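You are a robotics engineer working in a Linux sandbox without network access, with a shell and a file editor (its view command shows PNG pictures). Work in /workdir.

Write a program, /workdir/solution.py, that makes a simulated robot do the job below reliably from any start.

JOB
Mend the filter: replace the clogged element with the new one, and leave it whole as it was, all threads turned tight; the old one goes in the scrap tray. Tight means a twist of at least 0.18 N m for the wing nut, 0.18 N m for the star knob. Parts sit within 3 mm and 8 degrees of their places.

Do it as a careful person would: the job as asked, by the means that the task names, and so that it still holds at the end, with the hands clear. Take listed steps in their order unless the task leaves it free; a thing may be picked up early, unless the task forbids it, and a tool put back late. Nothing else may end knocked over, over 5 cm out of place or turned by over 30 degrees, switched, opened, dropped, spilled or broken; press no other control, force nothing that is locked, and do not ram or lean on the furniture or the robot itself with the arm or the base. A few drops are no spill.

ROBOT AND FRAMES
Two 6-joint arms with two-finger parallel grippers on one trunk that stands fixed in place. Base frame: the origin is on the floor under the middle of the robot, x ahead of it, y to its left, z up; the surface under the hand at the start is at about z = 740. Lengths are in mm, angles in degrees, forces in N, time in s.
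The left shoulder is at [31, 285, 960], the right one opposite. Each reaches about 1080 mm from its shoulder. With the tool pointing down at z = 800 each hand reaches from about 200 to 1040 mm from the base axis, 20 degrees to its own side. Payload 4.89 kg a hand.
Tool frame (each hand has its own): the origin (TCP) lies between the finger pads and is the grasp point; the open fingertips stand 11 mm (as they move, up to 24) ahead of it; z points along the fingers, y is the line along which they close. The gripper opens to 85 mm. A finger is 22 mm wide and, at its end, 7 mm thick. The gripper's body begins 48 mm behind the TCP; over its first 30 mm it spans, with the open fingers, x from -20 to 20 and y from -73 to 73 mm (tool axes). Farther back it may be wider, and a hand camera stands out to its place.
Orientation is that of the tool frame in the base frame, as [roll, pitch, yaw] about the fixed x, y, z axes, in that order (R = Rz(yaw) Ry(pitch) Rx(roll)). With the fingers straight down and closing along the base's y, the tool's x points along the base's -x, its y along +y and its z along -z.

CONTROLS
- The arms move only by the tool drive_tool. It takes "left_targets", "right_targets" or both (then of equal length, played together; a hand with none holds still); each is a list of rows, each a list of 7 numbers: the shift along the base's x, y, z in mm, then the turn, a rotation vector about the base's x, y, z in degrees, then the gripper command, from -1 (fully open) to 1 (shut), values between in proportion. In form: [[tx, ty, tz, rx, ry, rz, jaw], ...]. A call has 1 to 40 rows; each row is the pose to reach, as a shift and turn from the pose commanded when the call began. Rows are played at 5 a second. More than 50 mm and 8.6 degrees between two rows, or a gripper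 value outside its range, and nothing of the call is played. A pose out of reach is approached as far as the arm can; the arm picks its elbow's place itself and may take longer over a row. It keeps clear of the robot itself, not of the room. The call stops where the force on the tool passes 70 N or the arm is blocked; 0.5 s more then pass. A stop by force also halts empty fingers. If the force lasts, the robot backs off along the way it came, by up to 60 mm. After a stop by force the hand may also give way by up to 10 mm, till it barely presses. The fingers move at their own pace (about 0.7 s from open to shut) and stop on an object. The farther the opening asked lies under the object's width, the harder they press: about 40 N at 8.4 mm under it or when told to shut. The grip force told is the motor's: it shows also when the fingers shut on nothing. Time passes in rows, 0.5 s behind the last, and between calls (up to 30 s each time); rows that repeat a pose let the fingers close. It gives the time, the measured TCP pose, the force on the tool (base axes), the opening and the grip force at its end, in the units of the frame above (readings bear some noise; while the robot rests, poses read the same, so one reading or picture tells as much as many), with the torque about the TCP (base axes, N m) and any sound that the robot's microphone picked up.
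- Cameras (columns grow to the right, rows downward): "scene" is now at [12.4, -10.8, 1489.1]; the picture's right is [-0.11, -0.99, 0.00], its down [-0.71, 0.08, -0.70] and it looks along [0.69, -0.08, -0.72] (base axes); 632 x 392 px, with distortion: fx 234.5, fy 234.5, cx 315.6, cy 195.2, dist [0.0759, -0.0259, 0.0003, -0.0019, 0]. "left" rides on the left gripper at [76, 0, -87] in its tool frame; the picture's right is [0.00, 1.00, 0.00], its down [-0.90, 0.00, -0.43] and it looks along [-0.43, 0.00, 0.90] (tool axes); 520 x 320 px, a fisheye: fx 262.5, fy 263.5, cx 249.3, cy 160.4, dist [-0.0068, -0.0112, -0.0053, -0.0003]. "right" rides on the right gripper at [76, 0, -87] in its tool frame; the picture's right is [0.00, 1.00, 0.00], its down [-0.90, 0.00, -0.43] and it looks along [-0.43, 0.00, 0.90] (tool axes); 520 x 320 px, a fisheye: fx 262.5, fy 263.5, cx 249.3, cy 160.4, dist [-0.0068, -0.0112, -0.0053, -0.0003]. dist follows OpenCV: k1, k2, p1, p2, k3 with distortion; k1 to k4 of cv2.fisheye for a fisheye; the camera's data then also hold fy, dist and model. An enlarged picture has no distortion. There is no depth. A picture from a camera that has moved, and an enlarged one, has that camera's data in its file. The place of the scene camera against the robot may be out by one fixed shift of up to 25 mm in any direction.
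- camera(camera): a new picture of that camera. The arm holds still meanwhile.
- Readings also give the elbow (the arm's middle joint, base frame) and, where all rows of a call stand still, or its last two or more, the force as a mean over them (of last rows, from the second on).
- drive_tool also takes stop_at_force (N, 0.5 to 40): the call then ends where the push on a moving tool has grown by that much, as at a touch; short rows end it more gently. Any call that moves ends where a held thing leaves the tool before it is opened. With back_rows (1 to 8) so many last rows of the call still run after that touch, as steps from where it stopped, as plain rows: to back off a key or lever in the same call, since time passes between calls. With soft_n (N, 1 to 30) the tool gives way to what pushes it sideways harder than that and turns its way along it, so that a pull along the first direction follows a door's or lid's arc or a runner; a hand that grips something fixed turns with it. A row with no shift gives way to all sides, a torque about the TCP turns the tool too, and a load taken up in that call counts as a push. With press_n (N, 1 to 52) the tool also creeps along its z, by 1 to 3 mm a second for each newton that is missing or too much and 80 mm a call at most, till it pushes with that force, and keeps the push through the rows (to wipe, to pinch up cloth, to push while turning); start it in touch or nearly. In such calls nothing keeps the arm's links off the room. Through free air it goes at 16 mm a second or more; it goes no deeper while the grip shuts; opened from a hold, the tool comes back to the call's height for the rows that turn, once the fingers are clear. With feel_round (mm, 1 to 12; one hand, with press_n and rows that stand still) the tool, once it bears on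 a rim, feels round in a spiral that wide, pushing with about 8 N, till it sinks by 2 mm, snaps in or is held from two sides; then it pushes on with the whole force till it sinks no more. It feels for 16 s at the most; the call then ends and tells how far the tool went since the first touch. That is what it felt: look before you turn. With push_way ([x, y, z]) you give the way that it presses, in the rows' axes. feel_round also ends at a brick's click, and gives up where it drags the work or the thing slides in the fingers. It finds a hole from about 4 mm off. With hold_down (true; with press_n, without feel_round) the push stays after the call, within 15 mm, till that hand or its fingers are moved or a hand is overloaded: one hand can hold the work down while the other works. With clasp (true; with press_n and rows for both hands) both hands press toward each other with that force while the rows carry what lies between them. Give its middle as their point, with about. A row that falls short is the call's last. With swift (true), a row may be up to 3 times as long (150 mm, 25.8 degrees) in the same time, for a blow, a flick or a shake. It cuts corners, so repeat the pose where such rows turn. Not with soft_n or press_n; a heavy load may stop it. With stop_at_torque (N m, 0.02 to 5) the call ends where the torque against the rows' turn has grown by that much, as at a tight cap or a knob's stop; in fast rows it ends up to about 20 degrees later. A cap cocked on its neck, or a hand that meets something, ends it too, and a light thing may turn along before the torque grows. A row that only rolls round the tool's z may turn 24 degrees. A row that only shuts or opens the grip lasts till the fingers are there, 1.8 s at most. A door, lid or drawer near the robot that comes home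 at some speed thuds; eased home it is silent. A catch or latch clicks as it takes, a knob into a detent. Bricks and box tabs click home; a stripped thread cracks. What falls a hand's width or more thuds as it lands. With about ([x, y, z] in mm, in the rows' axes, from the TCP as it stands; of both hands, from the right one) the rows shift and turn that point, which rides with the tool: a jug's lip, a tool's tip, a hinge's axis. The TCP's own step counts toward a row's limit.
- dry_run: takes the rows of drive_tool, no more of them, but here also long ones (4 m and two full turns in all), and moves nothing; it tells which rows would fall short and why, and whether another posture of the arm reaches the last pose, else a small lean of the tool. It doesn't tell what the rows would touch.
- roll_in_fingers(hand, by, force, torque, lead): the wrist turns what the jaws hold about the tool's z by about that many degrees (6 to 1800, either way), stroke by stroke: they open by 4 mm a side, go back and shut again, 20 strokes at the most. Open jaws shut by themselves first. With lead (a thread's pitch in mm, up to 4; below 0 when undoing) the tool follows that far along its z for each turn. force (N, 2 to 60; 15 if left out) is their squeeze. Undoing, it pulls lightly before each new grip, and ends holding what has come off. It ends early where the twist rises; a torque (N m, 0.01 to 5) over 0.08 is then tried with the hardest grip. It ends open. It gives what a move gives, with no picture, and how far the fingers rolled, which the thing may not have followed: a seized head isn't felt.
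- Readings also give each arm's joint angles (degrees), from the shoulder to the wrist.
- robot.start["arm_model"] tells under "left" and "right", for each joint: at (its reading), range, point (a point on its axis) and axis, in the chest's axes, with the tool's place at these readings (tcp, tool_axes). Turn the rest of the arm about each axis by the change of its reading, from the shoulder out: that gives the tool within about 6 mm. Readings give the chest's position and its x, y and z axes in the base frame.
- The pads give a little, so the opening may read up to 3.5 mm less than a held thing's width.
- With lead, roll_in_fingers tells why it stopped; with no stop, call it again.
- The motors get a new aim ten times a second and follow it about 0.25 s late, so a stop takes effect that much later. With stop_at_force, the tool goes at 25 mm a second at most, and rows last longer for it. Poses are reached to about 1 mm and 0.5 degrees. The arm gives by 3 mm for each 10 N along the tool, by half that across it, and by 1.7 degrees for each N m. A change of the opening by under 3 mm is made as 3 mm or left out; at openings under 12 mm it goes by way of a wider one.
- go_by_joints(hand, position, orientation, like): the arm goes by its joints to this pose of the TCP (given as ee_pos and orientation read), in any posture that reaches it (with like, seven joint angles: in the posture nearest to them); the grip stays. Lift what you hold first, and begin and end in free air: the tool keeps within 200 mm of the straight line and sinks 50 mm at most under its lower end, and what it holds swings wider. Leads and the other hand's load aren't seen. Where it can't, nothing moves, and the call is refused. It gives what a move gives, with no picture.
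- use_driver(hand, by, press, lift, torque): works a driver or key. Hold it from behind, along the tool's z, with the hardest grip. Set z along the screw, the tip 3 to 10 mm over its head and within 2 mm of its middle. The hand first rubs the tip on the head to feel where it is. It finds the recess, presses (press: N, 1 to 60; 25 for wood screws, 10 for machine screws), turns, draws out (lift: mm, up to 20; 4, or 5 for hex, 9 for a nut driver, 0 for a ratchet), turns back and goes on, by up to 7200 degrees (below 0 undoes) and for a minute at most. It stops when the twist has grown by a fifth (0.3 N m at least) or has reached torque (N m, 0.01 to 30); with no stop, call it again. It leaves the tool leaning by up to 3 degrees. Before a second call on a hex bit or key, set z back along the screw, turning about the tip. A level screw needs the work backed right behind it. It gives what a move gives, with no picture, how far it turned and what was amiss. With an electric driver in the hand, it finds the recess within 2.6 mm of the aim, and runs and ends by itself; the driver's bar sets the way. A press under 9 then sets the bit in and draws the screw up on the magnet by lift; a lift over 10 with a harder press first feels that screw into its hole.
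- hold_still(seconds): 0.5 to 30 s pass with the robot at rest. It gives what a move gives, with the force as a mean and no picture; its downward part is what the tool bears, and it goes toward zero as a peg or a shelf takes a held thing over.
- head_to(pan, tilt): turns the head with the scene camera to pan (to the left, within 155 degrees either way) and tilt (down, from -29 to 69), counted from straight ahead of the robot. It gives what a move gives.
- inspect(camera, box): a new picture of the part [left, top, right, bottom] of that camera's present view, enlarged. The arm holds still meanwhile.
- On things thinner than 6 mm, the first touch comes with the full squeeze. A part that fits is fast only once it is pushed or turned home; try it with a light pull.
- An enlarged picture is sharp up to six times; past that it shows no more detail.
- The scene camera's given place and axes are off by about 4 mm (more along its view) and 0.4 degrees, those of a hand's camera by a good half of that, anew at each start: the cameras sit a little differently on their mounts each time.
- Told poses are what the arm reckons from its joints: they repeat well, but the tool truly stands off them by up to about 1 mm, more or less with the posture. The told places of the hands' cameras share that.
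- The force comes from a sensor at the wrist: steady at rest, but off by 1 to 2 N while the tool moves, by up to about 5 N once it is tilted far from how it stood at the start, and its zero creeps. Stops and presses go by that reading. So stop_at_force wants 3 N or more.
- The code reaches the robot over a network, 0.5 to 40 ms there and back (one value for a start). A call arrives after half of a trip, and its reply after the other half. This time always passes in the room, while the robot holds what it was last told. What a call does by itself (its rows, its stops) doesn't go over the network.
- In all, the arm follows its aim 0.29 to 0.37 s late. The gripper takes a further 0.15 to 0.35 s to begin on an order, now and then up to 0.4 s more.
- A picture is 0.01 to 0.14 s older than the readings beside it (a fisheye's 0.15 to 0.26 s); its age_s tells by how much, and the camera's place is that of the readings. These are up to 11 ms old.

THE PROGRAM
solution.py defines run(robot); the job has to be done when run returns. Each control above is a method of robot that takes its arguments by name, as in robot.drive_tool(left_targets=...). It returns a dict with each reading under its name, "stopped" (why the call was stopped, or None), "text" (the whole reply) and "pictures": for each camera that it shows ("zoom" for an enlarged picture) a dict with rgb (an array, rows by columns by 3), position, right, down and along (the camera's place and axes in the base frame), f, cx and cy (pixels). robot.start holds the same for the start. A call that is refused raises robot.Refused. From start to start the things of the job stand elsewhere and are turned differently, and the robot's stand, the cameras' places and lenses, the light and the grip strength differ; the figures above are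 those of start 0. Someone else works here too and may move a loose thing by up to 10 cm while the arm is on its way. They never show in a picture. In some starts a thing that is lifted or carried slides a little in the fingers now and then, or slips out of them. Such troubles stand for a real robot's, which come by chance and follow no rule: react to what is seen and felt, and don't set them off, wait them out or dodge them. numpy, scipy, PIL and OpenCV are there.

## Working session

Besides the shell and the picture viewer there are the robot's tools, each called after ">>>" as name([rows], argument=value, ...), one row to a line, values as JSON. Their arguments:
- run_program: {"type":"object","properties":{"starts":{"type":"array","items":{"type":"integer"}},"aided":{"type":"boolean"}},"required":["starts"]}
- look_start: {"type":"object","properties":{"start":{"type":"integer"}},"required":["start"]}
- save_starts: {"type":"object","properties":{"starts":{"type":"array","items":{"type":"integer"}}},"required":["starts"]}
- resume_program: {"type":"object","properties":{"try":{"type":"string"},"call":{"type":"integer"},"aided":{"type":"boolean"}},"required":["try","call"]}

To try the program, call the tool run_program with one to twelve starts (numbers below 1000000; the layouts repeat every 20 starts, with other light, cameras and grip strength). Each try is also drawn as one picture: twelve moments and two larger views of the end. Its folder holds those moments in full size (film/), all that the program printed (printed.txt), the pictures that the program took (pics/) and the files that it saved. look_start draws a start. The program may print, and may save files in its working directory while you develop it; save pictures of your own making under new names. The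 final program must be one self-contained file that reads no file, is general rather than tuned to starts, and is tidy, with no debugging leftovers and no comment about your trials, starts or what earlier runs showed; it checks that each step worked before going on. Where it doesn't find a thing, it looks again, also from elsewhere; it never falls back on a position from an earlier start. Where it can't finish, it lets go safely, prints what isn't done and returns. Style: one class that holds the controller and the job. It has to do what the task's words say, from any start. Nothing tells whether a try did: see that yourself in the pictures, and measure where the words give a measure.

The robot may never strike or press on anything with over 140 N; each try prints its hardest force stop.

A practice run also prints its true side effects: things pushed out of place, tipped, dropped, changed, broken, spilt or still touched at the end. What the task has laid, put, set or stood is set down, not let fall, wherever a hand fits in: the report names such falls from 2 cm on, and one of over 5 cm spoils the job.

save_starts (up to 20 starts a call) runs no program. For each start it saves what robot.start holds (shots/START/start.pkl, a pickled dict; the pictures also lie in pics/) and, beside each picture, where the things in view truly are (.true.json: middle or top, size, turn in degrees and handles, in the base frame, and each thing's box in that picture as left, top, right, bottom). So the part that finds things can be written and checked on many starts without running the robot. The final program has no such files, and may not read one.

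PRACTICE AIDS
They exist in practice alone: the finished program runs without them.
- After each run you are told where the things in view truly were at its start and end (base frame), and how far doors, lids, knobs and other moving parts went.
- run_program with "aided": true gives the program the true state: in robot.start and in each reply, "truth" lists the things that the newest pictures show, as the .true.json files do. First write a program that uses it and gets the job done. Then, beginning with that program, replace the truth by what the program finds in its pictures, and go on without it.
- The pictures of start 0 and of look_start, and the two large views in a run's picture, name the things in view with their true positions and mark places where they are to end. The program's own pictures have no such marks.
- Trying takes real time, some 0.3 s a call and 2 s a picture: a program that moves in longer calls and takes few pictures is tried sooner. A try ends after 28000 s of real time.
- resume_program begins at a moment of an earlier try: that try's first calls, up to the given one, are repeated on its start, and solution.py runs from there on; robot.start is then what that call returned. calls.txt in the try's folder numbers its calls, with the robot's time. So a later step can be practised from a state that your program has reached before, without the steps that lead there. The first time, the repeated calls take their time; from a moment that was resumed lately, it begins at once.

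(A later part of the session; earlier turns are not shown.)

View /tmp/m.png

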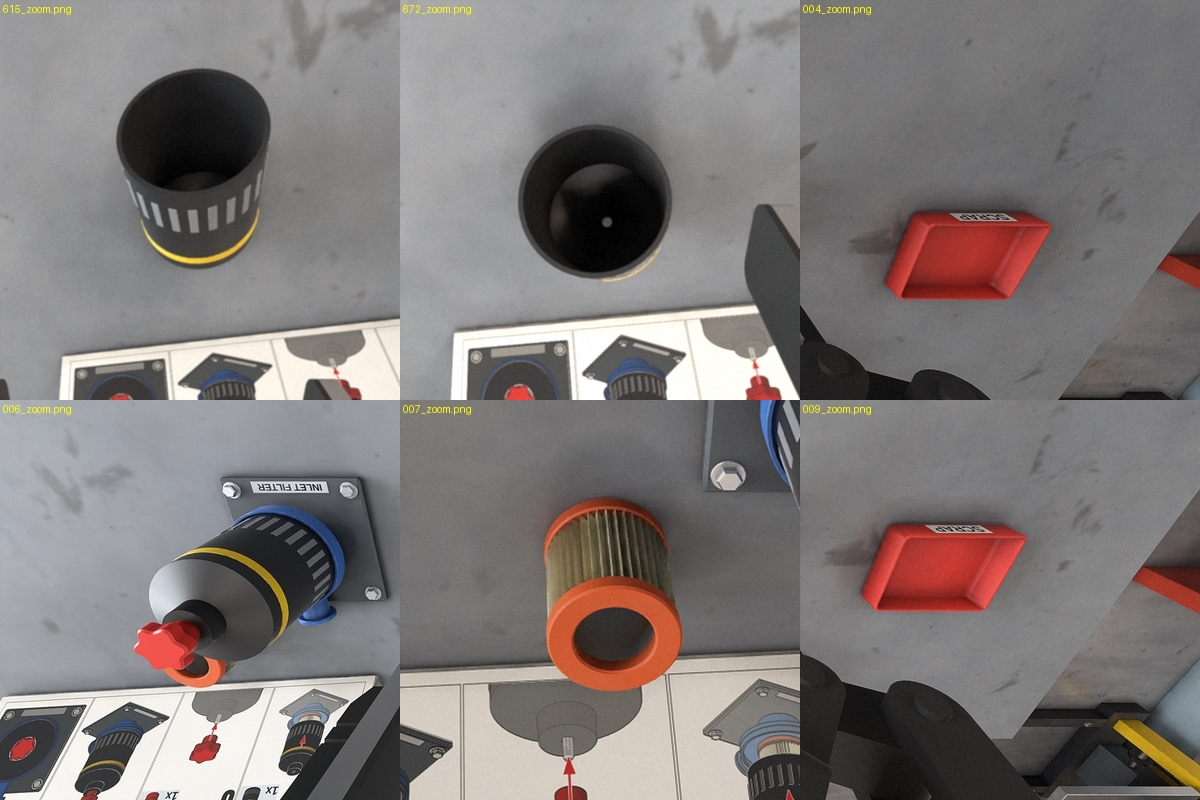

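```bash
cd /workdir; ls; ls dev; wc -l src/*; cat src/d_job.py
```

```text
dev
pics
runs
shots
sol_048.py
solution.py
src
src_v1
src_v2
src_v3
src_v4
start0
summ.py
b2.py
b3.py
base.py
build.py
cam0.npy
dims.py
dims2.py
dims3.py
dims4.py
dims5.py
e1.py
ed.py
fits.py
harness.py
lib.py
mont.py
ortho.py
sumry.py
t1.py
t2.py
t3.py
t4.py
t_leaf.py
util.py
vis.py
x_dbg.py
x_drops.py
x_dry.py
x_tight.py
x_topple.py
x_upset.py
  319 src/a_vision.py
  138 src/b_things.py
  109 src/c_arms.py
  721 src/d_job.py
 1287 total


# ---------------------------------------------------------------- the job

SEEN = 0.4  # the least score of a fit that is believed where a thing is expected
FOUND = 0.48  # and anywhere else
MARGIN = 35.0  # kept between a travelling arm and all else
HOVER = 150.0  # fingertips and loads travel at least this high, above any loose thing that may have been moved
TIGHT = 0.44  # N m; well over what is asked, since a thread lets go at less than it was turned with
ATTEMPTS = 9


class FilterMender:
    """Works the two arms to change the filter's element."""

    def __init__(self, robot):
        self.robot = robot
        self.readings = dict(robot.start)
        self.hands = [new_hand(side, robot.start) for side in ("left", "right")]
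        self.main = None  # the hand that does the fine work on the stud
        self.views = [dict(robot.start["pictures"]["scene"])]
        self.fresh = {}  # each hand's wide view since the last move
        self.blocked = []  # places where a part did not go down
        self.upset = False  # a mishap has not been recovered from yet
        self.attempt, self.dice = 0, np.random.default_rng(0)  # what keeps failing is tried in other ways
        self.axis = np.array([700.0, 0.0, 740.0])  # the stud's foot on the bench; a guess until it is found
        self.knob = new_part("star knob", KNOB, [("red", 18, 17)], seat=166, grip=31, width=32.5, opening=54,
                             pinch=(20, 56), falls=[(0, 58), (30, 62), (30, 90), (30, 179)],
                             period=60, pitch=1.0, travel=6.5)
        self.hood = new_part("hood", HOOD, [("dark", 80, 45)], seat=40, grip=135.5, width=34, opening=58,
                             pinch=(127, 56), falls=[(0, 90)], leans=(0, -12))
        self.nut = new_part("wing nut", NUT, [("yellow", 10, 12)], seat=120, grip=25.7, width=16, opening=50,
                            pinch=(14, 58), falls=[(90, 124), (72, 90), (108, 90), (90, 179)],
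                            period=180, pitch=1.25, travel=7.2)
        self.plate = new_part("retaining plate", PLATE, [], seat=99, grip=35, width=22, opening=48,
                              pinch=(6.5, 76), falls=[(0, 145), (0, 179)])
        self.old, self.new = (
            new_part(name, ELEMENT, [(tint, 42, 29)], seat=40, grip=63, width=58, opening=80,
                     pinch=(48, 80), falls=[(0, 90)], leans=(25, -25))
            for name, tint in (("clogged element", "dark"), ("new element", "orange")))
        self.tray = new_thing("scrap tray", TRAY, [("red", 15, 65)], period=180)
        self.dish, self.base = new_thing("dish", DISH), new_thing("base", BASE)
        self.leaflet = new_thing("leaflet", LEAFLET)
        self.parts = [self.knob, self.hood, self.nut, self.plate, self.old, self.new]
        self.things = self.parts + [self.tray, self.dish, self.base, self.leaflet]

    # ------------------------------------------------------------ driving

    def reading(self, hand, name):
        return np.array(self.readings[f"{hand.side}_{name}"], float)

    def tool(self, hand):
        return pose_of(self.reading(hand, "ee_pos"), turn("xyz", self.reading(hand, "orientation")))

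    def play(self, hand, aims, openings=None, **guard):
        """Drives a hand through aims in one call; gives whether the guard ended it."""
        poses = tool_pose(aims)
        openings = np.broadcast_to(hand.opening if openings is None else openings, len(aims))
        turns = Rotation.from_matrix(poses[:, :3, :3] @ hand.sent[:3, :3].T).as_rotvec(degrees=True)
        turns[:, 2] = np.unwrap(turns[:, 2], period=360)
        rows = np.column_stack([poses[:, :3, 3] - hand.sent[:3, 3], turns, 1 - 2 * openings / OPEN])
        targets = {f"{hand.side}_targets": rows.tolist()}
        forecast = self.robot.dry_run(**targets)["text"]
        if "fall short" in forecast:
            raise RuntimeError(forecast)
        reply = self.robot.drive_tool(**targets, **guard)
        self.readings.update(reply)
        self.fresh = {}
        hand.aim, hand.sent, hand.opening = np.array(aims[-1]), poses[-1], openings[-1]
        stop = reply["stopped"] or ("the arm fell short" if "out of reach" in reply["text"] else None)
        if stop is None:
            return False
        reached = aim_of(hand, self.tool(hand))
        if guard and "asked" in stop:
            hand.aim = aim_with(hand.aim, reached[2], reached[3])
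            hand.sent = tool_pose(hand.aim)
            return True
        hand.aim, hand.sent = reached, self.tool(hand)
        raise RuntimeError(stop)

    def follow(self, hand, aims):
        for chunk in np.array_split(aims, math.ceil(len(aims) / 22)):
            self.play(hand, chunk)
        hand.sent = self.tool(hand)

    def move(self, hand, corners):
        """Goes through free air by way of these aims, and comes to rest at the last."""
        legs = [[*steps_between(a, b), b] for a, b in zip([hand.aim, *corners], corners) if not np.allclose(a, b)]
        self.follow(hand, np.concatenate(legs + [[corners[-1]]]))

    def set_fingers(self, hand, opening):
        self.play(hand, [hand.aim] * 2, [hand.opening, opening])

    def lower(self, hand, z, step, force=5):
        """Goes straight down to z at the most; gives whether it touched something on the way."""
        aims = steps_between(hand.aim, aim_with(hand.aim, z), step)
        return any(self.play(hand, chunk, stop_at_force=force)
                   for chunk in np.array_split(aims, math.ceil(len(aims) / 40)))

    def touch_down(self, hand, z, beyond):
        """Goes down to meet something at z; a touch well above that is tried again more firmly."""
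        touched = self.lower(hand, z - beyond, 3.5)
        if touched and hand.aim[2] > z + 2.5:
            touched = self.lower(hand, z - beyond - 10, 3.5, force=12)
        return touched

    def rise(self, hand):
        """Goes straight back up to the height from which the hand came down."""
        if hand.aim[2] < hand.hover - 1:
            self.play(hand, [*steps_between(hand.aim, aim_with(hand.aim, hand.hover), 15)]
                      + [aim_with(hand.aim, hand.hover)] * 2)

    # ------------------------------------------------------------ planning

    def gauge(self, hand, other_aim, ignored=()):
        """A function that tells for aims how far the arm and its load stay off all else and the end of reach."""
        names = [thing.name for thing in (*ignored, hand.load) if thing]
        things = cKDTree(np.concatenate([np.zeros((1, 3))] + [
            placed(thing.pose, thing.shape.cloud) for thing in self.things
            if thing.pose is not None and thing.name not in names]))
        arm = cKDTree(arm_balls(self.other(hand), other_aim[None])[0][0])

        def room(aims):
            middles, radii, spare = arm_balls(hand, np.array(aims))
            gaps = np.minimum(things.query(middles, distance_upper_bound=200)[0], arm.query(middles)[0] - 70)
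            over_bench = (middles[..., 2] - radii)[:, radii > 25] - self.axis[2]
            return np.min([(gaps - radii).min(1), 4 * over_bench.min(1), spare], 0)

        return room

    def other(self, hand):
        return self.hands[hand is self.hands[0]]

    def travel(self, hand, goal):
        """Takes a hand to an aim along a clear way, with the other hand out of it."""
        other = self.other(hand)
        if goal is not hand.rest and not np.allclose(other.aim, other.rest):
            self.travel(other, other.rest)
        room = self.gauge(hand, other.aim)
        at_start, at_goal = room([hand.aim, goal])
        best, best_spare = None, -np.inf
        for way in routes(hand.aim, goal):
            aims = np.concatenate([steps_between(a, b, 15, 8) for a, b in zip(way, way[1:])])
            gone = np.cumsum(np.linalg.norm(np.diff(aims[:, :3], axis=0, prepend=[hand.aim[:3]]), axis=1))
            wanted = np.minimum(MARGIN, np.minimum(at_start + 0.3 * gone, at_goal + 0.3 * (gone[-1] - gone)))
            gaps = room(aims)
            spare = (gaps - wanted).min()
            if spare > best_spare and gaps.min() > min(at_start - 3, 3):
                best, best_spare = way, spare
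            if best_spare > -3:
                break
        if best is None or at_goal < 0:
            raise RuntimeError(f"the {hand.side} hand has no clear way")
        self.move(hand, best[1:])
        hand.hover = goal[2]

    def on_stud(self, place):
        return apart(place, self.axis) < 15

    def place_of(self, thing):
        """A thing's foot; or the bench under its middle, if it has fallen over."""
        if is_fallen(thing):
            return np.array([*placed(thing.pose, thing.shape.middle)[:2], self.axis[2]])
        return thing.pose[:3, 3]

    def hover_over(self, aim, place):
        """An aim raised so far that the hand, and a part it holds, are clear of what stands at a place."""
        level = self.axis[2] + (STUD + 15 if self.on_stud(place) else HOVER)
        return aim_with(aim, aim[2] + max(70, level - place[2]))

    def loose_parts(self):
        """The parts that are neither on the stud nor in a hand."""
        return [part for part in self.parts if part.pose is not None and not self.on_stud(part.pose[:3, 3])
                and all(hand.load is not part for hand in self.hands)]

    def best_aim(self, hand, part, pose, grip, step):
        """The aim that holds a part at a pose, turned by steps to leave room if need be; and that room."""
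        place = pose[:3, 3]
        ignored = [part] + [thing for thing in self.things if thing.pose is not None
                            and thing is not self.leaflet and apart(thing.pose[:3, 3], place) < 15]
        room = self.gauge(hand, self.other(hand).rest, ignored)
        unturned = wrap(heading(pose) - heading(tool_pose(aim_for(part, grip, place, 0)) @ grip), part.period or 360)
        turns = step * np.arange(-(360 // step), 360 // step + 1)
        aims = np.array([aim_for(part, grip, place, unturned + by) for by in turns])
        hovers = np.array([self.hover_over(aim, place) for aim in aims])
        rooms = np.min([room(aims), room((aims + hovers) / 2), room(hovers)], 0)
        best = np.argmax(np.minimum(rooms, 50) - 0.05 * abs(turns))
        return aims[best], rooms[best]

    def room_at(self, hand, part, place):
        """The room that a hand has to stand a part on a place, or to take it from there."""
        return max(self.best_aim(hand, part, pose_of(place), grip, 30)[1]
                   for grip in ([hand.grip] if hand.load is part else part.grips))

    def best_grip(self, hand, part, *places):
        """The way to take a part that leaves a hand enough room where it is and at these places; and that room."""
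        hand.opening = part.opening
        rooms = [min([self.best_aim(hand, part, part.pose, grip, part.period or 15)[1]]
                     + [self.best_aim(hand, part, pose_of(place), grip, 30)[1] for place in places])
                 for grip in part.grips]
        best = np.argmax(np.minimum(rooms, 40))
        return part.grips[best], rooms[best]

    def can_take(self, hand, part, *places):
        return not is_fallen(part) and self.best_grip(hand, part, *places)[1] > 4

    def best_pinch(self, part):
        """The hand and the aim with room to pinch a part from which it is best brought upright; or None."""
        options = []
        for hand in self.hands:
            hand.opening = part.pinch[1]
            room = self.gauge(hand, self.other(hand).rest, [part])
            for aim, awkwardness in pinches(hand, part):
                gap = room([aim_with(aim, aim[2] + by) for by in (0, 20, 50, 100, HOVER)]).min()
                if gap > 2:
                    grip = np.linalg.inv(tool_pose(aim)) @ part.pose
                    tilt = tilt_of(tool_pose(aim_for(part, grip, self.axis, 0)) @ grip)
                    merit = 0.5 * min(gap, 30) + 12 * (hand is self.main) - awkwardness - tilt
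                    options.append((merit + self.dice.uniform(0, 6 * self.attempt), hand, aim))
        return max(options, key=lambda option: option[0])[1:] if options else None

    def free_place(self, part, hands):
        """An open place on the bench near the filter, where these hands can set a part down and take it."""
        others = np.concatenate([placed(thing.pose, thing.shape.cloud) for thing in self.things
                                 if thing.pose is not None and thing is not part] + self.blocked[-2:])
        places = self.axis + np.concatenate([ring(radius, 0, 36) for radius in (170, 200, 230, 280)])
        gaps = cKDTree(others[:, :2]).query(places[:, :2])[0] - part.shape.radius
        reaches = np.array([np.linalg.norm(places - hand.shoulder, axis=1) for hand in hands])
        stretch = (0.05 * abs(reaches - 650) + 0.4 * np.maximum(reaches - 850, 0)).mean(0)
        merit = (np.minimum(gaps, 80) - 0.15 * np.linalg.norm(places - self.axis, axis=1) - stretch
                 - 0.3 * np.maximum(520 - places[:, 0], 0))  # well in from the bench's near edge
        for least, i in itertools.product((20, 5), np.argsort(-merit)):
            if gaps[i] > 25 and all(self.room_at(hand, part, places[i]) > least for hand in hands):
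                return places[i]
        raise RuntimeError(f"there is no room to set the {part.name} down")

    # ------------------------------------------------------------ looking

    def picture(self, hand, point=None, size=0):
        """A picture of a hand's camera; enlarged round a point, if one is given."""
        tool = self.tool(hand)
        if point is None:
            pic = self.robot.camera(camera=hand.side)["pictures"][hand.side]
        else:
            point = placed(np.linalg.inv(tool), point)
            half = np.clip(hand.lens["f"] * size / math.dist(point, hand.lens["position"]), 40, 150)
            middle = np.clip(project(hand.lens, point), half, np.array(hand.lens["rgb"].shape[1::-1]) - half)
            box = np.concatenate([middle - half, middle + half]).astype(int).tolist()
            pic = self.robot.inspect(camera=hand.side, box=box)["pictures"]["zoom"]
        pic = moved(pic, tool @ hand.mount @ np.linalg.inv(tool))
        return dict(pic, tool=tool, opening=self.reading(hand, "width"))

    def view(self, hand):
        if hand.side not in self.fresh:
            self.fresh[hand.side] = self.picture(hand)
            self.views.append(self.fresh[hand.side])
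        return self.fresh[hand.side]

    def match(self, hand, thing, place, spread, least=SEEN):
< truncated lines 310-461 >
...    if not self.touch_down(hand, top[2] + TIP, 20):
            raise RuntimeError("the knob is not felt")
        top[2] = hand.aim[2] - TIP
        self.rise(hand)
        hand.opening = OPEN
        sights, views = [], []
        for height, by in (80, 0), (80, -120), (20, -120), (20, 0), (20, 120), (80, 120):
            self.move(hand, [np.array([*top + height * UP, facing(hand, top) + by, 0])])
            if height > 50:
                views.append(self.picture(hand, self.axis, 110))
            pose = self.match(hand, knob, top - UP * KNOB.height, [10, 10, 8, 0, 0])
            if pose is not None:
                sights.append((self.tool(hand), placed(np.linalg.inv(self.tool(hand)) @ pose, UP * KNOB.height)))
        if len(sights) < 5:
            raise RuntimeError("the knob is not seen well")

        def mount(x):
            rotation = turn("xyz", x[3:6])
            return pose_of(x[:3] + (np.eye(3) - rotation) @ hand.lens["position"], rotation)

        def misses(x):
            return np.concatenate([(placed(tool @ mount(x), seen) - top - [*x[6:], 0]) / 0.3 for tool, seen in sights]
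                                  + [x[:3] / 3, x[3:6] / 0.3])

        x = least_squares(misses, np.zeros(8), loss="soft_l1").x
        hand.mount = mount(x)
        self.place_filter(top + [*x[6:], -knob.seat - KNOB.height])
        self.base.pose = pose_of(self.axis, turn("z", nozzle_heading(views, self.axis)))

    # ------------------------------------------------------------ threads

    def roll(self, hand, yaw, swing, **guard):
        aims = steps_between(hand.aim, aim_with(hand.aim, yaw=yaw), swing=swing)
        return self.play(hand, aims, **guard)

    def regrip(self, hand, part, aim):
        """Lets a part on the stud go, rolls the wrist back and grips it again at an aim."""
        level = aim_with(aim, yaw=hand.aim[3])
        back = steps_between(level, aim, swing=23.5)
        self.play(hand, [level, level, *back, aim, aim], [0] + [part.opening] * (len(back) + 2) + [0])
        if not self.holds(hand, part.width):
            raise RuntimeError(f"the {part.name} is not between the fingers")

    def is_caught(self, hand, z, zero):
        """Whether a thread holds the gripped part down against a light pull from a height, straight up the stud."""
        give = 0.15 * (self.reading(hand, "force") - zero)
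        self.play(hand, [aim_with(hand.aim + [*give, 0, 0], z + 3.5)] * 4)
        return (self.reading(hand, "force") - zero)[2] < -3

    def unscrew(self, hand, part, zero):
        """Undoes a gripped part stroke by stroke, till it comes away with a pull."""
        start, ahead = hand.aim, facing(hand, hand.aim)
        z, highest = start[2], start[2] + self.axis[2] + part.seat + part.travel - part.pose[2, 3]
        for _ in range(round((part.travel / part.pitch + 4) * 360 / part.stroke)):
            if not self.is_caught(hand, z, zero) or z > highest - part.pitch / 2:
                if not self.play(hand, steps_between(hand.aim, aim_with(hand.aim, z + 12), 1.5), stop_at_force=8):
                    return
            back = (hand.aim[3] - ahead + ROLL + 1) // part.period * part.period
            self.regrip(hand, part, aim_with(start, z, hand.aim[3] - back))
            z = min(z + part.pitch * (ahead + ROLL - hand.aim[3]) / 360, highest)
            if self.roll(hand, ahead + ROLL, 23.5, stop_at_torque=1.3):
                break
        raise RuntimeError(f"the {part.name} does not come off")

    def screw(self, hand, part, zero, slack):
        """Runs a part that rests on its thread down to its seat, and tightens it by small steps."""
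        start, end = hand.aim, facing(hand, hand.aim) - ROLL
        z, deepest = start[2], aim_for(part, part.grips[0], self.axis + UP * part.seat, 0)[2]
        caught = seated = False
        for _ in range(round((part.travel / part.pitch + 5) * 360 / part.stroke)):
            lead = part.pitch * (hand.aim[3] - end) / 360
            if not caught:
                self.play(hand, [aim_with(hand.aim, z - 2)])
            seated = seated or self.roll(hand, end, 9, stop_at_torque=0.1)
            twist = self.reading(hand, "wrist_torque")[2] - slack
            while seated and twist < TIGHT and hand.aim[3] > end + 1:
                self.roll(hand, max(hand.aim[3] - np.clip((TIGHT - twist) / 0.03, 3, 8), end), 8)
                twist = self.reading(hand, "wrist_torque")[2] - slack
            if twist >= TIGHT:
                return
            seated = twist > 0.07
            caught = caught or self.is_caught(hand, z, zero)
            z = max(z - caught * lead, deepest)
            self.regrip(hand, part, aim_with(start, z, end + part.stroke))
        raise RuntimeError(f"the {part.name} does not tighten")

    # ------------------------------------------------------------ handling

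    def holds(self, hand, width):
        return abs(self.reading(hand, "width") - width) < 5 and self.reading(hand, "grasp_force") > 5

    def reach_down(self, hand, part, z, short):
        """Lowers the open fingers round a part; they may end a little short of z."""
        if self.lower(hand, z, 5) and self.lower(hand, z, 5, force=9) and hand.aim[2] > z + short:
            raise RuntimeError(f"the fingers met something on their way to the {part.name}")

    def grasp(self, hand, part, grip):
        """Shuts the fingers on a part where it is seen to be; gives the force and twist read just before."""
        step = part.period or 15
        hand.opening = part.opening
        aim, _ = self.best_aim(hand, part, part.pose, grip, step)
        self.travel(hand, self.hover_over(aim, part.pose[:3, 3]))
        self.examine(hand, part)
        if is_fallen(part):
            raise RuntimeError(f"the {part.name} has fallen over")
        aim, room = self.best_aim(hand, part, part.pose, grip, step)
        if room < 1:
            raise RuntimeError(f"there is no room to take the {part.name}")
        self.travel(hand, aim_with(aim, hand.aim[2]))
        self.reach_down(hand, part, aim[2], 3)
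        place, part.lost = part.pose[:3, 3], False
        if not self.on_stud(place):
            self.examine(hand, part)
            if apart(part.pose[:3, 3], place) > 4:
                raise RuntimeError(f"the {part.name} has moved")
        zero, slack = self.reading(hand, "force"), self.reading(hand, "wrist_torque")[2]
        self.set_fingers(hand, 0)
        if not self.holds(hand, part.width):
            raise RuntimeError(f"the fingers missed the {part.name}")
        return zero, slack

    def lift(self, hand, part, grip):
        hand.load, hand.grip, hand.width = part, grip, self.reading(hand, "width")
        self.rise(hand)

    def take(self, hand, part, *places):
        """Lifts a standing part clear, held so that it can be put on these places."""
        zero, _ = self.grasp(hand, part, self.best_grip(hand, part, *places)[0])
        grip = np.linalg.inv(self.tool(hand)) @ part.pose
        if part.pitch and self.on_stud(part.pose[:3, 3]):
            self.unscrew(hand, part, zero)
        self.lift(hand, part, grip)

    def pinch(self, hand, aim, part):
        """Lifts a part clear however it lies."""
        self.travel(hand, aim_with(aim, aim[2] + HOVER))
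        self.reach_down(hand, part, aim[2], 8)
        self.set_fingers(hand, 0)
        if self.reading(hand, "width") < 5:
            raise RuntimeError(f"the fingers missed the {part.name}")
        self.lift(hand, part, np.linalg.inv(self.tool(hand)) @ part.pose)

    def carry(self, hand, place):
        """Takes the load over a place; gives the aim at which it will rest there."""
        aim, _ = self.best_aim(hand, hand.load, pose_of(place), hand.grip, 15)
        self.travel(hand, self.hover_over(aim, place))
        return aim

    def let_go(self, hand, pose, opening):
        hand.load.pose, hand.load = pose, None
        self.set_fingers(hand, opening)
        self.rise(hand)

    def put(self, hand, place):
        """Sets the load down upright on a place; lets go only once it is felt and seen to stand there."""
        part = hand.load
        yaw = self.carry(hand, place)[3]
        self.check_grip(hand)
        aim = aim_for(part, hand.grip, place, yaw)
        self.move(hand, [self.hover_over(aim, place)])
        hand.hover = hand.aim[2]
        touched = self.touch_down(hand, aim[2], 8)
        self.check_grip(hand)
        pose = self.tool(hand) @ hand.grip
        if not touched or pose[2, 3] > place[2] + 3:
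            raise RuntimeError(f"the {part.name} does not go down on its place")
        self.let_go(hand, pose_of([*pose[:2, 3], place[2]], turn("z", heading(pose))), part.opening)
        self.examine(hand, part)

    def lay_down(self, hand):
        """Lays the load on an open place, as upright as its grip allows, to be looked at and taken anew."""
        part = hand.load
        place = self.free_place(part, [hand])
        z = self.carry(hand, place)[2]
        if self.lower(hand, z - 20, 3.5) and hand.aim[2] > z + 20:
            self.blocked.append(place[None])
            raise RuntimeError(f"something is under the {part.name}")
        part.lost = True
        self.let_go(hand, self.tool(hand) @ hand.grip, max(part.opening, part.pinch[1]))

    def bring_out(self, part, taker):
        """Moves a part to an open place where a hand can take it; gives whether it could be got hold of."""
        for hand in self.main, self.other(self.main):
            if self.can_take(hand, part):
                self.take(hand, part)
                self.put(hand, self.free_place(part, [hand, taker]))
                return True
        pinch = None if self.on_stud(part.pose[:3, 3]) else self.best_pinch(part)
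        if pinch:
            self.pinch(*pinch, part)
            self.lay_down(pinch[0])
        return bool(pinch)

    def make_room(self, part):
        """Moves the nearest loose part away from one that can't be got hold of."""
        place = self.place_of(part)
        near = [other for other in self.loose_parts() if other is not part and apart(self.place_of(other), place) < 160]
        for other in sorted(near, key=lambda other: apart(self.place_of(other), place) - other.shape.height):
            self.locate(other)
            if self.bring_out(other, self.main):
                return
        raise RuntimeError(f"there is no room to get hold of the {part.name}")

    def fetch(self, hand, part, *places):
        """Gets a part into a hand; first stands it up or brings it into the open if need be."""
        for _ in range(6):
            if part.lost:
                self.locate(part)
            if self.can_take(hand, part, *places):
                return self.take(hand, part, *places)
            if not self.bring_out(part, hand):
                self.make_room(part)
        raise RuntimeError(f"the {part.name} does not stand where it can be taken")

    # ------------------------------------------------------------ the steps

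    def remove(self, part):
        self.fetch(self.main, part)
        self.put(self.main, self.free_place(part, [self.main]))

    def is_scrapped(self, part):
        """Looks whether a part is in the tray."""
        self.search(self.tray)
        if part.lost:
            self.locate(part)
        return apart(self.tray.pose[:3, 3], self.place_of(part)) < 55

    def scrap(self, part):
        if self.is_scrapped(part):
            return
        place = self.tray.pose[:3, 3] + UP * TRAY_FLOOR

        def merit(hand):
            direct = 0 if is_fallen(part) else self.best_grip(hand, part, place)[1]
            return self.room_at(hand, part, place) > 4, min(direct, 40)

        hand = max(self.main, self.other(self.main), key=merit)
        self.fetch(hand, part, place)
        self.put(hand, place)
        if not self.is_scrapped(part):
            raise RuntimeError(f"the {part.name} is not in the tray")

    def check_scrap(self, part):
        part.lost = True
        self.scrap(part)

    def install(self, part):
        hand, seat = self.main, self.axis + UP * part.seat
        self.fetch(hand, part, seat)
        self.put(hand, seat + UP * part.travel)
        if part.pitch:
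            self.screw(hand, part, *self.grasp(hand, part, part.grips[0]))
            self.set_fingers(hand, part.opening)
            self.rise(hand)
            self.examine(hand, part)
        if math.dist(part.pose[:3, 3], seat) > 2.8:
            raise RuntimeError(f"the {part.name} is not on its seat")

    def recover(self):
        """Brings the hands up clear after a mishap, looks where the loose parts are now, and frees the hands."""
        for hand in self.hands:
            if hand.load and not self.holds(hand, hand.width):
                part, hand.load = hand.load, None
                under = np.array([*placed(self.tool(hand), hand.grip[:3, 3])[:2], self.axis[2]])
                over_filter = apart(under, self.axis) < 90  # then it is looked for on the stud first
                part.pose = pose_of(self.axis + UP * (part.seat + part.travel) if over_filter else under)
            if not hand.load and hand.opening == 0:
                self.set_fingers(hand, min(OPEN, max(self.reading(hand, "width") + 25, 60)))
            self.rise(hand)
        for part in self.loose_parts():
            part.lost = True
            with contextlib.suppress(RuntimeError):
                self.search(part)
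        for hand in self.hands:
            if hand.load:
                self.lay_down(hand)
        self.upset = False

    def persist(self, action, *parts):
        """Tries an action until it works; gives whether it did."""
        for self.attempt in range(ATTEMPTS):
            try:
                if self.upset:
                    self.recover()
                action(*parts)
                return True
            except (RuntimeError, self.robot.Refused) as trouble:
                print("trouble:", trouble)
                self.upset = True
        return False

    def withdraw(self):
        for hand in self.hands:
            self.travel(hand, hand.rest)

    def run(self):
        covers = [self.knob, self.hood, self.nut, self.plate]
        steps = [("find the things", self.survey), ("measure the filter", self.calibrate)]
        steps += [(f"take the {part.name} off", self.remove, part) for part in covers]
        steps += [("put the clogged element in the tray", self.scrap, self.old)]
        steps += [(f"fit the {part.name}", self.install, part) for part in [self.new, *reversed(covers)]]
        steps += [("see that the clogged element is still in the tray", self.check_scrap, self.old)]
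        while steps and self.persist(*steps[0][1:]):
            print("done:", steps.pop(0)[0])
        if not self.persist(self.withdraw):
            steps.append(("take the hands clear",))
        print("not done: " + "; ".join(step[0] for step in steps) if steps else "The filter is mended.")


def run(robot):
    FilterMender(robot).run()
```

```bash
cd /workdir; sed -n 305,465p src/d_job.py
```

```text
    def search(self, thing, height=0):
        """Finds a thing that is on the bench, or at a height over it; first round its last place."""
        known = thing.pose is not None
        centre = self.place_of(thing) if known else self.axis
        spread = max(25, 0.55 * thing.shape.size)
        for hand in self.viewpoints(centre):
            view = self.view(hand)
            places = sorted(sightings(view, thing, self.axis + UP * height, 600),
                            key=lambda place: known and apart(place, centre) > 130)
            for place in itertools.islice((place for place in places if self.is_plausible(thing, place, view)), 3):
                pose = self.match(hand, thing, place, [spread, spread, 0, 0, 0], FOUND)
                if pose is not None and all(apart(pose[:3, 3], missed) > 10 for missed in thing.missed_at):
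                    thing.pose = pose
                    return
        thing.missed_at = []
        raise RuntimeError(f"the {thing.name} is not to be seen")

    def examine(self, hand, part):
        """Measures a part anew from close over its place."""
        place = self.place_of(part)
        pose = self.match(hand, part, place, [4, 4, 9, 0, 0] if self.on_stud(place) else [14, 14, 0, 0, 0])
        if pose is None and self.on_stud(place):
            pose = self.match(hand, part, place, [14, 14, 14, 8, 8], FOUND)
        if pose is None:
            part.lost = True
            raise RuntimeError(f"the {part.name} is not where it was")
        part.pose, part.missed_at = pose, []

    def locate(self, part):
        """Finds a lost part. A sighting that a close look doesn't bear out is passed over next time."""
        last_pose = part.pose
        self.search(part)
        part.missed_at.append(part.pose[:3, 3])
        try:
            heights = max(part.shape.height + 90, HOVER + TIP) + np.arange(0, 240, 70)
            hand = self.hand_over(self.place_of(part), heights)
            if hand is None:
                raise RuntimeError(f"the {part.name} seems to be out of reach")
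            self.examine(hand, part)
        except RuntimeError:
            part.pose = last_pose
            raise

    def check_grip(self, hand):
        """Measures how the load lies in the fingers, in which it may have slid or tipped."""
        part, tool = hand.load, self.tool(hand)
        if not self.holds(hand, hand.width):
            raise RuntimeError(f"the {part.name} has left the hand")
        shape, twist, last = part.shape, 14 if part.period else 0, tool @ hand.grip
        pic = self.picture(hand, placed(last, shape.middle), shape.size + 12)
        guesses = [last @ pose_of([0, 0, 0], turn("z", by)) for by in {0, -1.5 * twist, 1.5 * twist}]
        level, level_score = fit(pic, shape, guesses, [0, 1.5, 14, 0, 0, twist], turn("z", heading(tool)))
        guesses = [level] + [nudged(shape, last, tool[:3, :3], np.array([0, 0, 0, 0, by, 0])) for by in (-25, 0, 25)]
        tipped, tipped_score = fit(pic, shape, guesses, [8, 1, 8, 0, 15, twist], tool[:3, :3])
        pose, score = (tipped, tipped_score) if tipped_score > 1.06 * level_score else (level, level_score)
        if score > SEEN:
            hand.grip = np.linalg.inv(tool) @ pose
            if tilt_of(pose) > 15:
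                raise RuntimeError(f"the {part.name} has tipped in the fingers")

    # ------------------------------------------------------------ getting ready

    def place_filter(self, axis):
        self.axis = np.array(axis)
        self.dish.pose, self.base.pose = pose_of(axis), pose_of(axis)
        for part in self.parts:
            if part is not self.new:
                part.pose = pose_of(self.axis + UP * part.seat)

    def survey(self):
        """Finds the filter, the leaflet that stands in the arms' way, the new element and the tray."""
        whole = new_thing("filter", HOOD, [("red", 145, 17), ("dark", 80, 45)])
        self.search(whole, self.hood.seat)
        self.place_filter(whole.pose[:3, 3] - UP * self.hood.seat)
        for hand in self.hands:
            self.view(hand)
        for hand in itertools.islice(self.viewpoints(self.axis), 1, 5):
            self.view(hand)
            pose, _ = best_stance(LEAFLET, self.views, self.axis, 600, 15, np.arange(-180, 180, 7.5))
            pose, score = best_stance(LEAFLET, self.views, pose[:3, 3], 24, 4, heading(pose) + np.arange(-8, 9))
            if score > 0.3:
                self.leaflet.pose = pose
                break
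        self.search(self.new)
        self.search(self.tray)
        self.main = max(self.hands, key=self.fitness)

    def fitness(self, hand):
        """How well a hand is placed to work on the filter, and then to get the new element."""
        at_filter = self.best_grip(hand, self.knob)[1]
        at_new = self.best_grip(hand, self.new, self.old.pose[:3, 3])[1]
        return at_filter > 15, at_new > 15, min(at_filter, 2 * at_new)

    def calibrate(self):
        """Feels the knob's height and views it from all round, to learn where the stud and the camera are."""
        hand, knob = self.main, self.knob
        top = self.axis + UP * (knob.seat + KNOB.height)
        hand.opening, hand.mount = OPEN, np.eye(4)
        self.travel(hand, np.array([*top + 80 * UP, facing(hand, top), 0]))
        pose = self.match(hand, knob, top - UP * KNOB.height, [20, 20, 0, 0, 0])
        if pose is None:
            raise RuntimeError("the knob is not on the hood")
        top[:2] = pose[:2, 3]
        hand.opening = 0
        self.move(hand, [np.array([*top + 45 * UP, *hand.aim[3:]])])
        if not self.touch_down(hand, top[2] + TIP, 20):
            raise RuntimeError("the knob is not felt")
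        top[2] = hand.aim[2] - TIP
        self.rise(hand)
        hand.opening = OPEN
        sights, views = [], []
        for height, by in (80, 0), (80, -120), (20, -120), (20, 0), (20, 120), (80, 120):
            self.move(hand, [np.array([*top + height * UP, facing(hand, top) + by, 0])])
            if height > 50:
                views.append(self.picture(hand, self.axis, 110))
            pose = self.match(hand, knob, top - UP * KNOB.height, [10, 10, 8, 0, 0])
            if pose is not None:
                sights.append((self.tool(hand), placed(np.linalg.inv(self.tool(hand)) @ pose, UP * KNOB.height)))
        if len(sights) < 5:
            raise RuntimeError("the knob is not seen well")

        def mount(x):
            rotation = turn("xyz", x[3:6])
            return pose_of(x[:3] + (np.eye(3) - rotation) @ hand.lens["position"], rotation)

        def misses(x):
            return np.concatenate([(placed(tool @ mount(x), seen) - top - [*x[6:], 0]) / 0.3 for tool, seen in sights]
                                  + [x[:3] / 3, x[3:6] / 0.3])

        x = least_squares(misses, np.zeros(8), loss="soft_l1").x
        hand.mount = mount(x)
        self.place_filter(top + [*x[6:], -knob.seat - KNOB.height])
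        self.base.pose = pose_of(self.axis, turn("z", nozzle_heading(views, self.axis)))

    # ------------------------------------------------------------ threads

    def roll(self, hand, yaw, swing, **guard):
        aims = steps_between(hand.aim, aim_with(hand.aim, yaw=yaw), swing=swing)
        return self.play(hand, aims, **guard)

    def regrip(self, hand, part, aim):
        """Lets a part on the stud go, rolls the wrist back and grips it again at an aim."""
        level = aim_with(aim, yaw=hand.aim[3])
        back = steps_between(level, aim, swing=23.5)
        self.play(hand, [level, level, *back, aim, aim], [0] + [part.opening] * (len(back) + 2) + [0])
        if not self.holds(hand, part.width):
            raise RuntimeError(f"the {part.name} is not between the fingers")

    def is_caught(self, hand, z, zero):
        """Whether a thread holds the gripped part down against a light pull from a height, straight up the stud."""
        give = 0.15 * (self.reading(hand, "force") - zero)
        self.play(hand, [aim_with(hand.aim + [*give, 0, 0], z + 3.5)] * 4)
        return (self.reading(hand, "force") - zero)[2] < -3

    def unscrew(self, hand, part, zero):
        """Undoes a gripped part stroke by stroke, till it comes away with a pull."""
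        start, ahead = hand.aim, facing(hand, hand.aim)
        z, highest = start[2], start[2] + self.axis[2] + part.seat + part.travel - part.pose[2, 3]
        for _ in range(round((part.travel / part.pitch + 4) * 360 / part.stroke)):
            if not self.is_caught(hand, z, zero) or z > highest - part.pitch / 2:
```

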